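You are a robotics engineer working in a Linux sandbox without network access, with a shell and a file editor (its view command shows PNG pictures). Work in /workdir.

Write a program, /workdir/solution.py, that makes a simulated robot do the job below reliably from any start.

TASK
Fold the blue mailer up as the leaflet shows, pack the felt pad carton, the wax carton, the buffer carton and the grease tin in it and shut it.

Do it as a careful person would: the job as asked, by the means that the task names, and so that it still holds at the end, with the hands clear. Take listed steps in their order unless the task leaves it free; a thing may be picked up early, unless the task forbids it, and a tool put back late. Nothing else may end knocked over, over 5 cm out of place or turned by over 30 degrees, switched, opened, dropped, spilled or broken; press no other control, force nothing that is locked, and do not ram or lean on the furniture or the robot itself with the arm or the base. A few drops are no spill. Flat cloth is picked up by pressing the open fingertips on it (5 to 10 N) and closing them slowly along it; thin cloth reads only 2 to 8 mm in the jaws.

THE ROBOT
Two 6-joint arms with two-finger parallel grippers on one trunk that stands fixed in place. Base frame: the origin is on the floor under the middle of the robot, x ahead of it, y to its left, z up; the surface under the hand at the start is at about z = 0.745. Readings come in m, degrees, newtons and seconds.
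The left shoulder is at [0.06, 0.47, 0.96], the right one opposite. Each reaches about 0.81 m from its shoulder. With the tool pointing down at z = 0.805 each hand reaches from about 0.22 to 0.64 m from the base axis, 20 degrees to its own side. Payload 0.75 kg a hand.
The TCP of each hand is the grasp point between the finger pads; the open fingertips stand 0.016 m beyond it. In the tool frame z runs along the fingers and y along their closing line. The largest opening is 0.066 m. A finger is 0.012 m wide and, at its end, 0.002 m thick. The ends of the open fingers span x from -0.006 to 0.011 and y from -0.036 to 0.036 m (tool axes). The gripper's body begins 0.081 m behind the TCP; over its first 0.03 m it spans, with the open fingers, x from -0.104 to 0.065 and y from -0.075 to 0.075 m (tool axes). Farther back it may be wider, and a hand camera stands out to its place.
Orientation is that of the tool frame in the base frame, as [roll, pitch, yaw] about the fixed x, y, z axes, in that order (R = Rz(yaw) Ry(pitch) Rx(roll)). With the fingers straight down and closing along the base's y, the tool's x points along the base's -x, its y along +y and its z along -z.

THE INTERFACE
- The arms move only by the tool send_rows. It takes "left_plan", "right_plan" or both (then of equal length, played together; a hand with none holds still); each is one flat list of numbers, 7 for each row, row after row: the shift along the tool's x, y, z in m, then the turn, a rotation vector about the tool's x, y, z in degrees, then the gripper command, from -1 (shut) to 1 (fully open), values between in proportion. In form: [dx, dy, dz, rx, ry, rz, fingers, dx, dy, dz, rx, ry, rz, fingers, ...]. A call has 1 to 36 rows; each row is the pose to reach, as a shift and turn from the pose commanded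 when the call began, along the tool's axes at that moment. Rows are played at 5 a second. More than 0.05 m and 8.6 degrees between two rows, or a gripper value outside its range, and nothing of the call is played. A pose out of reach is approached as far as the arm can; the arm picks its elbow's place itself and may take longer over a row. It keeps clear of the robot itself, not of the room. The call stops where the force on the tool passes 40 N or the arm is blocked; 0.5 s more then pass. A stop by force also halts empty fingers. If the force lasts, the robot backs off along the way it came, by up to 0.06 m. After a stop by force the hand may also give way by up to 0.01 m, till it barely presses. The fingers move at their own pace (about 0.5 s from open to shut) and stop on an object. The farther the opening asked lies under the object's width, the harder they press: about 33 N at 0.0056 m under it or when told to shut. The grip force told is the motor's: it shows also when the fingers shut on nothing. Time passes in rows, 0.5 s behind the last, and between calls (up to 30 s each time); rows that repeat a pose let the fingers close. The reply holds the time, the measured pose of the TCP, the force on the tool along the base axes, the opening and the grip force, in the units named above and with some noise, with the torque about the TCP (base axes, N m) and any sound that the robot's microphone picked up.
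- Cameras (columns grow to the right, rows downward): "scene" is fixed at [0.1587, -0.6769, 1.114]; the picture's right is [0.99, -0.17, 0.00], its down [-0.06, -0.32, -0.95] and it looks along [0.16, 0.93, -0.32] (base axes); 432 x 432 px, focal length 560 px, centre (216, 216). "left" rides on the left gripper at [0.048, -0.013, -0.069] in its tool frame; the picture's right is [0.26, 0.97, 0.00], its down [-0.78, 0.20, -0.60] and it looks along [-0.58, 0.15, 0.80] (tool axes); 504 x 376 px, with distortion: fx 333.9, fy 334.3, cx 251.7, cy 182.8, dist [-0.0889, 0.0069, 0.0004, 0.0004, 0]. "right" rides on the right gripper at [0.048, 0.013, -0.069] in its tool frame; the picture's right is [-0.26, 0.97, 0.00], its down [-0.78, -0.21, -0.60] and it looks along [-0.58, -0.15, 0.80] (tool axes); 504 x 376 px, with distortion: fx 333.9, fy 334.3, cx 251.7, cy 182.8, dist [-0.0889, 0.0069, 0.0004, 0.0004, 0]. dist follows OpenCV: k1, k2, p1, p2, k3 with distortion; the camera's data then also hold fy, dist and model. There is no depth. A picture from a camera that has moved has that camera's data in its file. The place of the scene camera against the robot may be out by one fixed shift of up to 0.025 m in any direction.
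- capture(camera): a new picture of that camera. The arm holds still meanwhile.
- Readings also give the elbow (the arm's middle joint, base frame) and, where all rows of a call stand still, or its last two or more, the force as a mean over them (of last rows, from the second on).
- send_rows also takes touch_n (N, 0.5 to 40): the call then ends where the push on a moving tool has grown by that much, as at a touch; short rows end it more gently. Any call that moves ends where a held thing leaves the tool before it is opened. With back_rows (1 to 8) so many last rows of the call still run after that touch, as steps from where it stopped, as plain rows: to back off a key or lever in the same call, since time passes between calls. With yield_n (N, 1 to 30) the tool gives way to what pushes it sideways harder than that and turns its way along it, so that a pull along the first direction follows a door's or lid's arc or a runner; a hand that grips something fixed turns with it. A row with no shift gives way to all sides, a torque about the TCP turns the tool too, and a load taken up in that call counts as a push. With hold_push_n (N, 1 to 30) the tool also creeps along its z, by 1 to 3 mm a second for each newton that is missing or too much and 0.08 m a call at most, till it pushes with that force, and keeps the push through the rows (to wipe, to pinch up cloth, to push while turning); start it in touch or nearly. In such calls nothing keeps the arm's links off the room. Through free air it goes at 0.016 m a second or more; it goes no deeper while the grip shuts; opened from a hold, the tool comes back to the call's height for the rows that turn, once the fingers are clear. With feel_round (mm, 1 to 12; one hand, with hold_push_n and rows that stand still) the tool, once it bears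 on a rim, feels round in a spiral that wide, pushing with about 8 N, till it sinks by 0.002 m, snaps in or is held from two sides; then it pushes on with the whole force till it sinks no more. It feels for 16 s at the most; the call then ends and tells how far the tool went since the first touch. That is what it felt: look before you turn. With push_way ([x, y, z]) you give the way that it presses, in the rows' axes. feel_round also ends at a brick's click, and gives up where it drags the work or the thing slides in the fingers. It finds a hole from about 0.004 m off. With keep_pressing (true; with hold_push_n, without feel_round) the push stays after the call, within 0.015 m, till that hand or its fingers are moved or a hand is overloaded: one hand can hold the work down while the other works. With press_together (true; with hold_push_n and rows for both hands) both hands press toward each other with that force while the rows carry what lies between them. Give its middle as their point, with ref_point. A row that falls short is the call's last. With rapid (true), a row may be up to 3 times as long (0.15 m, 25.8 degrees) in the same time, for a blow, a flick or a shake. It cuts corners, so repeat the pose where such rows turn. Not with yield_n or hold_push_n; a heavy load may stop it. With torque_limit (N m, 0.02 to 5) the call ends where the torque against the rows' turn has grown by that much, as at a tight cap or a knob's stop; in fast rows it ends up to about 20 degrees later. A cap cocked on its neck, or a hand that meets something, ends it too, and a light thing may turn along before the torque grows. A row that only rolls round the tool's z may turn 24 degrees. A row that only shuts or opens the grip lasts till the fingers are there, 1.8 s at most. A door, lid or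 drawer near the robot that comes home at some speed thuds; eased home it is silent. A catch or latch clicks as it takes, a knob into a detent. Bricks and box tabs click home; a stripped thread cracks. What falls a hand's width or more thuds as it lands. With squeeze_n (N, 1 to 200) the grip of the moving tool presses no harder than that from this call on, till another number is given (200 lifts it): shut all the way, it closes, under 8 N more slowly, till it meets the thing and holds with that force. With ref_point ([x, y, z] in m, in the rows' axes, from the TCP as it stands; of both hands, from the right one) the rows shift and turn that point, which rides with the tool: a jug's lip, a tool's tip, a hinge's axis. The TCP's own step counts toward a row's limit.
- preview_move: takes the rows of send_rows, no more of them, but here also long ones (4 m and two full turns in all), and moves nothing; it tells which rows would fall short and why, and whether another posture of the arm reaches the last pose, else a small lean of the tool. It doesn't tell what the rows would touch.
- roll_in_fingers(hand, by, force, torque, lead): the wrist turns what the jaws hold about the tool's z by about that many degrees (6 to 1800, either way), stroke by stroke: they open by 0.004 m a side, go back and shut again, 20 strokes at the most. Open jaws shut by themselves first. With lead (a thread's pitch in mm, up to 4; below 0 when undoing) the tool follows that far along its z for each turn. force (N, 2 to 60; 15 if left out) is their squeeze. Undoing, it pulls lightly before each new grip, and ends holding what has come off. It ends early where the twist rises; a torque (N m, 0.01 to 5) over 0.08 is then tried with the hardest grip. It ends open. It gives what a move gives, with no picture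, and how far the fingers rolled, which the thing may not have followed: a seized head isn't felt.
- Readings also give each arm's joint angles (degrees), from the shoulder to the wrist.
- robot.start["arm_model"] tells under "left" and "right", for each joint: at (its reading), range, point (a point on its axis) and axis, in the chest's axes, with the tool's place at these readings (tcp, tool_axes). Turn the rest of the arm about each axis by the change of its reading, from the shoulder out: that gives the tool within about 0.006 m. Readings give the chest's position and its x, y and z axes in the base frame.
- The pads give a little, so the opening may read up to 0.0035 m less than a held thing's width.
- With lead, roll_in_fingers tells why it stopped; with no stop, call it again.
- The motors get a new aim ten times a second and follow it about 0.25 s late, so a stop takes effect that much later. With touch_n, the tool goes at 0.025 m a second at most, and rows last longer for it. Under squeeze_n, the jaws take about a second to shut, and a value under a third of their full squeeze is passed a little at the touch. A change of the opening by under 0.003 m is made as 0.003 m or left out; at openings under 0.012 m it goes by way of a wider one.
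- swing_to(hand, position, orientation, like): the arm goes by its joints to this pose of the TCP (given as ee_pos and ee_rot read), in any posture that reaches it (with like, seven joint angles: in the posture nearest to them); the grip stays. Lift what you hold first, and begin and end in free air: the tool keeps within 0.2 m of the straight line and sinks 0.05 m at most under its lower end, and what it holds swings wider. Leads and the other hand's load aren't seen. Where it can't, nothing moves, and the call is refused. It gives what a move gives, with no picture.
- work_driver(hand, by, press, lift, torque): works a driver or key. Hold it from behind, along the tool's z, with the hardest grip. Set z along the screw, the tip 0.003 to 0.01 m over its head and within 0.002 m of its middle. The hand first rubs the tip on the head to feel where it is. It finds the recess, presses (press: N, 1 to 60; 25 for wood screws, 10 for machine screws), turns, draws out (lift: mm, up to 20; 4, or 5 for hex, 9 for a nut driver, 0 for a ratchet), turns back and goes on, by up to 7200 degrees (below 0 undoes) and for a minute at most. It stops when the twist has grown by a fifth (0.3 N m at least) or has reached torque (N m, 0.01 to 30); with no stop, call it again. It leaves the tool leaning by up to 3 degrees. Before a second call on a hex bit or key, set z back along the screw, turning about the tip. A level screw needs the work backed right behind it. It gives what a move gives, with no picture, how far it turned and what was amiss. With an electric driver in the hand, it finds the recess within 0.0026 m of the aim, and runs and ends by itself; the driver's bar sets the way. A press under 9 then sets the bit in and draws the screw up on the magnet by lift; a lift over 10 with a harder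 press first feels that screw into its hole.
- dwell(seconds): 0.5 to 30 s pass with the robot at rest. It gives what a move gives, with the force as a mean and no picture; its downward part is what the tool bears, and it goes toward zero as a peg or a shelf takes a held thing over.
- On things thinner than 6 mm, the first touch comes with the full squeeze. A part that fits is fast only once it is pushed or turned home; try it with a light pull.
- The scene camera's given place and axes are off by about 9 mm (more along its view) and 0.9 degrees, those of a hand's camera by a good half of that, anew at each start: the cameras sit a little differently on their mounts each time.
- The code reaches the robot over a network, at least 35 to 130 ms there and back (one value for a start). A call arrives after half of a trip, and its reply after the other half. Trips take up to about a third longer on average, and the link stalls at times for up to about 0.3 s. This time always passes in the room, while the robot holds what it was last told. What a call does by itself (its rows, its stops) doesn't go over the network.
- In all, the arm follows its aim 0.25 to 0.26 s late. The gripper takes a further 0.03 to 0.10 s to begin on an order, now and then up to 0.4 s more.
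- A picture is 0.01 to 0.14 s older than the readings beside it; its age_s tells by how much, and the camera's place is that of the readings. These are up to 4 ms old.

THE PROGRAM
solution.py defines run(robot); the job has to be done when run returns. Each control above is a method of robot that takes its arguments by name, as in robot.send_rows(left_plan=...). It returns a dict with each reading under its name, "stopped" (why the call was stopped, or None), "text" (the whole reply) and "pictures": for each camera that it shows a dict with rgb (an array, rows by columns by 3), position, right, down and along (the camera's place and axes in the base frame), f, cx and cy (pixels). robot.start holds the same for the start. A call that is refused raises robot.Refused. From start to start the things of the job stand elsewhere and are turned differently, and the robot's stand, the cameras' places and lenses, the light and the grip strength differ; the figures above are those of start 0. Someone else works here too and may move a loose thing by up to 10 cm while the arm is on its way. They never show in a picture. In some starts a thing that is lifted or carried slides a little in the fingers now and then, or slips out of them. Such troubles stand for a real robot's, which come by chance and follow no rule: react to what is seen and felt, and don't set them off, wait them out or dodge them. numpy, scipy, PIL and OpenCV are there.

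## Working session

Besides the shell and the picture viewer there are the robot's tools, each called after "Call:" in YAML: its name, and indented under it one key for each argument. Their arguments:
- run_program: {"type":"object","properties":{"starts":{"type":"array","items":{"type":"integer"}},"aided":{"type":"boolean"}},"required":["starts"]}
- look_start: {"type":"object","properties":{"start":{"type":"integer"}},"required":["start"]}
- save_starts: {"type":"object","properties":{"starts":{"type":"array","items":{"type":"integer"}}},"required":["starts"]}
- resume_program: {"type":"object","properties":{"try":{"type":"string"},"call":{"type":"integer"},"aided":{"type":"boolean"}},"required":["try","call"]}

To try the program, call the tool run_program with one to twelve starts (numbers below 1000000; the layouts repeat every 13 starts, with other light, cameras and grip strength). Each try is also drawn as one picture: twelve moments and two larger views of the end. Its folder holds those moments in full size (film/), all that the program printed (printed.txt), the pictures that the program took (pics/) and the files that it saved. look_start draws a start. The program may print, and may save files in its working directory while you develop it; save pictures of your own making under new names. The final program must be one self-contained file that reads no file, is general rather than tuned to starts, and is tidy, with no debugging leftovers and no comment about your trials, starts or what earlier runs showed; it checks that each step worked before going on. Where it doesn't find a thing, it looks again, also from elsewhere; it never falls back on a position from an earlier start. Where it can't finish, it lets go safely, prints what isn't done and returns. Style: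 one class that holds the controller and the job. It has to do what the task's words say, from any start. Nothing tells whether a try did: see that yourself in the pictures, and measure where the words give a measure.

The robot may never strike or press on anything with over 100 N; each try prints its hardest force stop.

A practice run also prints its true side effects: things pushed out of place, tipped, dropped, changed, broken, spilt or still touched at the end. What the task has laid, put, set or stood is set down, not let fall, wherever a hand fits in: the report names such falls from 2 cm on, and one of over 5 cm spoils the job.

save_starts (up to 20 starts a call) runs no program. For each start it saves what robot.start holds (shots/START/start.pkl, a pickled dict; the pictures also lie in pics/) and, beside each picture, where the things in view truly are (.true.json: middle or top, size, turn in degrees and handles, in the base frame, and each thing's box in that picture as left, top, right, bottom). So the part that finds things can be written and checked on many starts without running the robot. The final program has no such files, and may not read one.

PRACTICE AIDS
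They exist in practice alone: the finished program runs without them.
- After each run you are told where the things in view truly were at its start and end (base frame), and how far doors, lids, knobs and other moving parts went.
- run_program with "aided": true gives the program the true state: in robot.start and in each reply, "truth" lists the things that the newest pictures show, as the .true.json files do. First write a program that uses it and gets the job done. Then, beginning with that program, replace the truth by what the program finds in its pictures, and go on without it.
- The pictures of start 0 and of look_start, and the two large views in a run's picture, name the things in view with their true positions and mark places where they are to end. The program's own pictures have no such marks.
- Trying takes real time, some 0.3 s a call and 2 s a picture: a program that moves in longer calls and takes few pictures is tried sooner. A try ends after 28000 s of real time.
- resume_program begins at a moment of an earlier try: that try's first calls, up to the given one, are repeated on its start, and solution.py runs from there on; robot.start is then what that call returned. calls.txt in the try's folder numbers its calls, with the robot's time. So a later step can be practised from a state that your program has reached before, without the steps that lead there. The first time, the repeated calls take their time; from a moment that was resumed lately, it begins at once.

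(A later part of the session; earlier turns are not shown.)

```bash
cd /workdir; cat s/60_steps.py s/47_goods.py
```

```text
    # ---- the job ----

    def let_go(self, back=60):
        """Takes the holding hand off the mailer."""
        hand, pinned = self.holder, self.hold and self.hold[0] == self.pin_base
        self.holder = self.hold = None
        if hand:
            if not pinned:
                self.nudge(hand, force=(0, 0, 0), rest=0)
                self.grip(hand, max(self.opening[hand], 36))
            self.release(hand, back, 10)

    def back_off(self):
        """Opens both hands and draws them back, as far as they can be."""
        self.holder = self.hold = self.carried = None
        for hand in HANDS:
            try:
                self.anchor(hand)
                if self.fingertip(hand)[2] < 260:
                    self.grip(hand, min(self.last[f"{hand}_width"] * 1000 + 14, OPEN))
                    self.release(hand, 70, 20)
            except (RuntimeError, self.robot.Refused) as trouble:
                print(f"the {hand} hand could not draw back: {trouble}")

    def secure(self, *hold):
        """Holds the mailer in a certain way, given as a method, a hand and what else that takes."""
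        if hold != self.hold:
            if self.hold:
                self.let_go()
                self.survey()
            hold[0](*hold[1:])
            self.holder, self.hold = hold[1], hold
            self.survey()

    def is_at(self, goal, within=(20, 20, 6)):
        return (np.abs(self.place - goal) < within).all()

    def bring(self, hand, goal):
        """Has a hand clamp the front wall, and hold the mailer so at a place."""
        self.secure(self.clamp, hand)
        if not self.is_at(goal, (12, 12, 5)):
            self.drag(hand, goal)
            self.survey()

    def seek_blank(self):
        """Finds the flat blank in the scene picture and the left hand's, looking round for it if need be."""
        for spot in (None, (380, 220), (380, 380), (400, 60)):
            if spot:
                self.look_from("left", self.lookouts("left", spot, (380, 430)))
            if self.find_blank([self.sample_mailer(self.view(camera), True) for camera in ("left", "scene")]):
                return
        raise RuntimeError("the blank is not found")

    def take_bearings(self, count):
        for _ in range(3):
            if self.calibrate(count):
                return
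            self.seek_blank()
        raise RuntimeError("the cameras do not agree on the blank")

    def shift_board(self, goal, names):
        """Drags the board, with these goods on it, toward a place; tells whether it got there."""
        spots = [(u, v, 0) for u in range(-60, 61, 6) for v in (-20, 0, 20)]
        for _ in range(4):
            place = self.things["board"]
            if np.linalg.norm(goal - place[:2]) < 18:
                return True
            self.slide("right", place, goal, spots, BOARD[2], 20, ["board"])
            self.things["board"] = np.r_[goal, place[2]]
            self.survey_goods(names)
        return False

    def shift_blank(self, goal):
        """Drags and turns the blank, while its front wall lies flat, till it is near to a place."""
        for _ in range(7):
            if self.is_at(goal):
                return
            self.let_go()
            turn = np.clip(goal[2] - self.place[2], -25, 25) * (not self.is_at(goal, (999, 999, 6)))
            spot = goal[:2] - self.turned_place(turn)[:2] + self.place[:2]
            if np.linalg.norm(spot - self.place[:2]) > (35 if turn else 0):
                self.slide("left", self.place, spot, [(u, 0, toward) for u in (-15, 15) for toward in (0, 45, 90, 135)], CARD, 16)
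                self.place = np.r_[spot, self.place[2]]
            else:
                self.turn_blank(turn)
            self.survey()

    def lay_out(self):
        """Gets to know the table, and puts the blank where both arms reach it, clear of the board and the leaflet."""
        self.seek_blank()
        self.take_bearings(4)
        x, y, _ = self.place
        back = self.to_base(self.panel_points["flap"])[:, 0].max() + 25
        self.obstacles["leaflet"] = np.array([(back + 0.4 * z, y + aside, TABLE + z)
                                              for aside in range(-260, 261, 20) for z in range(0, 261, 20)])
        self.survey_goods(GOODS)
        self.home = self.things["board"]
        for _ in range(2):
            board = self.things["board"]
            edge = self.box_corners(board, *BOARD)[:, 1].max()
            self.shift_board(board[:2] - [0, max(min(edge + 90, board[1] - self.table_end - 80), 0)], GOODS)
        self.survey()
        self.spots = {"back": np.array([np.clip(x + 15, x - 55, 380), 205, 8]), "front": np.array([410, 190, -6])}
        self.shift_blank(self.spots["back"])
        self.take_bearings(9)

    def raise_wall(self, end):
        """Does the next thing toward standing a wall up: prising its ear up, lifting it, or creasing it hard."""
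        wall, ear = f"{end} wall", f"left {end} ear"
        if not self.is_at(self.spots[end], (35, 30, 12)):
            self.shift_blank(self.spots[end])
        risen = self.angles[wall] > 32
        self.secure(self.pin_base, "right", *((26, wall, 140) if end == "front" else (-44, wall, 120) if risen else (-16, wall, 100)))
        if risen:
            self.set_wall("left", end)
        elif self.angles[ear] > 7 or self.angles[wall] > 8:
            self.lift_wall("left", end, 112)
        else:
            self.pry_ear("left", end, 6)

    def tuck_ear(self, side, end):
        self.bring(self.other(side), (410, 170, 0))
        self.right_back_wall(side)
        self.fold_ear(side, side, end)

    def right_back_wall(self, hand, least=70):
        """Pushes the back wall upright by a wing, if it leans."""
        if self.angles["back wall"] < least:
            self.push_panel(hand, "back wall", (190, SIDE[hand] * 130), self.angles["back wall"] - 10, 94,
                            self.leaning(-90 * SIDE[hand], 90, (10, 61)), 1, f"{hand} wing")
            self.survey("back wall")

    def raise_side(self, side):
        self.bring(self.other(side), (410, 185, 10) if side == "right" else (460, 70, 25))
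        self.right_back_wall(side, 80)
        self.lift_side(side)

    def curl_side(self, side):
        self.bring(self.other(side), (380, 125, 28) if side == "right" else (460, 70, 25))
        self.right_back_wall(side, 78)
        self.crease_side(side)

    def lock_side(self, side):
        """Rolls a side down and clicks it home. For the first side, the back wall is held upright by its far ear."""
        holder, first = self.other(side), not self.is_locked(self.other(side))
        self.bring(holder, (380, 125, 28) if side == "right" else (460, 70, 25))
        self.right_back_wall(side, 78)
        self.clicked = False
        self.roll_side(side)
        self.show(side, 'rolled')
        if first:
            self.let_go(50)
            self.holder, self.hold = holder, (self.clamp_ear, holder)
            self.clamp_ear(holder)
        else:
            self.nudge(holder, force=(0, 0, -8))
        self.click_side(side)
        self.nudge(side, force=(0, 0, 0), rest=0)
        self.grip(side, 30)
        self.release(side, 70, 10)
        if self.clicked:
            self.angles.update({**self.chain(side, 89, 89, 89), f"{side} front ear": 90, f"{side} back ear": 90,
                                "back wall": 88, "front wall": 88})
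        else:
            self.angles.update(self.chain(side, 45, 60, 55))

    def is_locked(self, side):
        return self.angles[f"{side} outer wall"] > 80 and self.angles[f"{side} inner wall"] > 75

    def is_packed(self, name):
        u, v, _ = self.to_mailer(self.box_corners(self.things[name], *GOODS[name][:2], 0)).T
        return np.abs(u - 3).max() < 62 and np.abs(v).max() < 88

    def look_inside(self, names):
        """Looks into the mailer for these goods; returns those that are not seen there."""
        names = set(names)
        for toward in (0, 90, -90):
            view = self.look_from("right", self.lookouts("right", self.place[:2], (250, 290), self.place[2] + toward, 45, (0, 15)))
            for name in sorted(names):
                place = self.find_goods(view, name, CARD)
                if place is not None and self.footing(place) == CARD:
                    self.mark(name, place, *GOODS[name][:2], CARD + GOODS_HEIGHT)
                    names.remove(name)
            if not names:
                break
        return names

    def pack(self, name):
        if not self.is_at(PACKING_PLACE):
            self.bring("left", PACKING_PLACE)
        self.let_go()
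        self.survey()
        self.survey_goods([name] if self.footing(self.things[name]) != CARD else [])
        try:
            self.carry(name)
        except RuntimeError as trouble:
            print(trouble)
            self.back_off()
        self.survey_goods(self.look_inside([name]))

    def crease_lid(self, hand, fold):
        if not self.is_at(SHUTTING_PLACE):
            self.bring("left", SHUTTING_PLACE)
        self.secure(self.clamp_side, self.other(hand))
        fold(hand)

    def shut(self):
        self.secure(self.press_ridge, "left")
        self.shut_lid("right")
        self.release("right")
        self.let_go()
        self.angles["lid"] = 90

    def tidy_up(self):
        """Slides the shut mailer out of the way, and the board back to where it stood."""
        self.survey_goods([])
        if np.linalg.norm(self.home[:2] - self.things["board"][:2]) > 18:
            goal = np.array([self.place[0], self.box_corners(self.home, *BOARD)[:, 1].max() + 160, self.place[2]])
            if goal[1] > self.place[1] + 20:
                self.slide("left", self.place, goal[:2], [(0, 0, 90), (0, 0, 0)], 68, 12, ["lid"])
                self.place = goal
                self.survey("lid")
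            self.shift_board(self.home[:2], [])

    def steps(self):
        """The job in its order: what is to be so, how to tell, how to work toward it, and what hinges that turns."""
        def past(name, angle):
            return lambda: self.angles[name] > angle

        for end in ("back", "front"):
            yield (f"{end} wall up", past(f"{end} wall", 68), lambda: self.raise_wall(end), [f"{end} wall", f"left {end} ear"], 8)
        for side in HANDS:
            for end in ("front", "back"):
                yield (f"{side} {end} ear in", past(f"{side} {end} ear", 68), lambda: self.tuck_ear(side, end),
                       [f"{end} wall", f"{side} {end} ear"], 3)
        for side in HANDS[::-1]:
            hinges = ["back wall", *self.chain(side, 0)]
            yield f"{side} side raised", past(f"{side} outer wall", 20), lambda: self.raise_side(side), hinges, 3
            yield f"{side} side creased", past(f"{side} wall top", 40), lambda: self.curl_side(side), hinges, 3
            yield f"{side} side locked", lambda: self.is_locked(side), lambda: self.lock_side(side), hinges, 4
        for name in GOODS:
            yield f"{name} packed", lambda: self.is_packed(name), lambda: self.pack(name), None, 4
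        yield "flap folded", past("flap", 75), lambda: self.crease_lid("right", self.fold_flap), ["lid", "flap"], 3
        for hand in HANDS[::-1]:
            yield f"{hand} wing folded", past(f"{hand} wing", 80), lambda: self.crease_lid(hand, self.fold_wing), ["lid", f"{hand} wing"], 3
        yield "lid shut", past("lid", 86), self.shut, ["lid"], 3
        yield ("board back in its place", lambda: np.linalg.norm(self.home[:2] - self.things["board"][:2]) < 25,
               self.tidy_up, None, 2)

    def see_to(self, what, done, work, hinges, tries):
        """Works at a step and looks at the outcome, till it is done or the tries are used up."""
        for _ in range(tries):
            if done():
                return
            try:
                work()
            except (RuntimeError, self.robot.Refused) as trouble:
                print(f"{what}: {trouble}")
                self.note_trouble()
                self.back_off()
                hinges = hinges or []
            if hinges is not None:
                self.survey(*hinges)
        if not done():
            raise RuntimeError(f"it did not get the {what}")

    def find_goods(self, view, name, height):
        """The place of one of the goods in a picture, if it is seen whole, standing at that height; else None."""
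        length, width, tint = GOODS[name]
        red, green, blue = np.moveaxis(np.log((view["rgb"] + 6) / TABLE_TINT), 2, 0)
        hue = (red - green + 1j * (blue - green)) * np.exp(-1j * np.radians(tint))
        mask = (hue.real > 0.35) & (np.abs(np.angle(hue, True)) < 20) & (view["rgb"].max(2) > 35)
        count, labels = cv2.connectedComponents(self.grow(mask, 4).astype(np.uint8))
        for label in range(1, count):
            blob = mask & (labels == label)
            if blob.sum() > 150:
                spots = self.land(view, self.rays(view, blob), height + GOODS_HEIGHT * (1 if length == width else 0.5))
                middle, size, heading = cv2.minAreaRect(spots.astype("f"))
                excess = np.sort(size) - [width, length]
                if excess.min() > -8 and excess.max() < 14:
                    return np.array([*middle, heading + 90 * (size[0] < size[1])])
        return None

    def box_corners(self, place, length, width, height):
        return self.to_base([(u * length / 2, v * width / 2, height) for u, v in ((1, 1), (-1, 1), (-1, -1), (1, -1))], place)

    def find_board(self, view, middle):
        """Searches a top view round a point for the board, a rectangle darker than the table; None if it is not there."""
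        position, axes = self.camera_pose(view)
        grid = np.stack(np.meshgrid(*middle[:, None] + np.arange(-250, 251, 2), [TABLE + BOARD[2]]), -1).reshape(-1, 3)
        pixels = cv2.projectPoints((grid - position) @ axes, np.zeros(3), np.zeros(3), view["lens"], view["dist"])[0]
        red, green, blue = np.moveaxis(view["rgb"], 2, 0)
        shade = np.where(self.grow((red > 1.15 * blue + 3) & (red > 45), -2), np.log(green + 6), np.nan)
        top = cv2.remap(shade, pixels.reshape(251, 251, 2).astype("f"), None, cv2.INTER_LINEAR, borderValue=np.nan)
        length, width, best = BOARD[0] // 2, BOARD[1] // 2, (0.35, None)
        for heading in range(0, 180, 2):
            turn = cv2.getRotationMatrix2D((125, 125), heading, 1)
            rises = np.gradient(cv2.warpAffine(top, turn, top.shape, borderValue=np.nan))
            sides, ends = (cv2.blur(np.nan_to_num(np.clip(rise / 0.06, -1, 1)), size)
                           for rise, size in zip(rises, ((length, 2), (2, width))))
            score = (np.roll(sides, -width // 2, 0) - np.roll(sides, width // 2, 0)
                     + np.roll(ends, -length // 2, 1) - np.roll(ends, length // 2, 1))[70:181, 70:181] / 4
            _, most, _, cell = cv2.minMaxLoc(score)
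            if most > best[0]:
                best = (most, np.r_[middle + 2 * (np.array(cell) - 55) @ turn[:, :2], heading])
        return best[1]

    def mark(self, name, place, length, width, height):
        """Notes where a thing stands, and its top as an obstacle."""
        self.things[name] = place
        self.obstacles[name] = self.to_base([(u, v, height) for u in np.linspace(-length / 2, length / 2, length // 12 + 2)
                                             for v in np.linspace(-width / 2, width / 2, width // 12 + 2)], place)

    def footing(self, place):
        """The height at which a thing stands: on the board, in the mailer or on the table."""
        for under, size in ((self.things["board"], BOARD), (self.place, (123, 200, CARD))):
            if cv2.pointPolygonTest(self.box_corners(under, *size)[:, :2].astype("f"), tuple(place[:2]), False) > 0:
                return size[2]
        return 0.0

    def find_table_end(self, view):
        """Notes how far to the right a picture shows the table to go."""
        colour = np.log((view["rgb"] + 6) / TABLE_TINT)
        wood = self.largest(self.grow(np.abs(colour - colour[..., 1:2]).max(2) < 0.1, -3) & (view["rgb"].max(2) > 60))
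        if wood.sum() > 5000:
            self.table_end = min(self.table_end, np.percentile(self.land(view, self.rays(view, wood, 3000), 0)[:, 1], 1))

    def survey_goods(self, names):
        """Finds the board and these goods, looking round for them if they are not where they were."""
        known = [self.things["board"][:2]] if "board" in self.things else []
        missing = {"board", *names}
        for spot in known + [(450, -200), (560, -280), (500, -80), (350, -120), (380, -320), (620, -150)]:
            for _ in range(2):
                view = self.look_from("right", self.lookouts("right", spot, (330, 380), slants=(0, 25)))
                self.find_table_end(view)
                found = [place[:2] for name in GOODS if (place := self.find_goods(view, name, BOARD[2])) is not None]
                board = self.find_board(view, np.mean(found or [spot], 0))
                if board is not None and "board" in missing and np.linalg.norm(board[:2] - spot) < 50:
                    self.mark("board", board, *BOARD)
                    missing.remove("board")
                if "board" not in missing or (board is None and not found):
                    break
                spot = np.mean(found, 0) if board is None else board[:2]
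            for name in sorted(missing) if "board" not in missing else ():
                place = self.find_goods(view, name, BOARD[2])
                place = place if place is None else self.find_goods(view, name, self.footing(place))
                if place is not None:
                    self.mark(name, place, *GOODS[name][:2], self.footing(place) + GOODS_HEIGHT)
                    missing.remove(name)
            if not missing:
                return
        raise RuntimeError(f"not found: {', '.join(sorted(missing))}")
```

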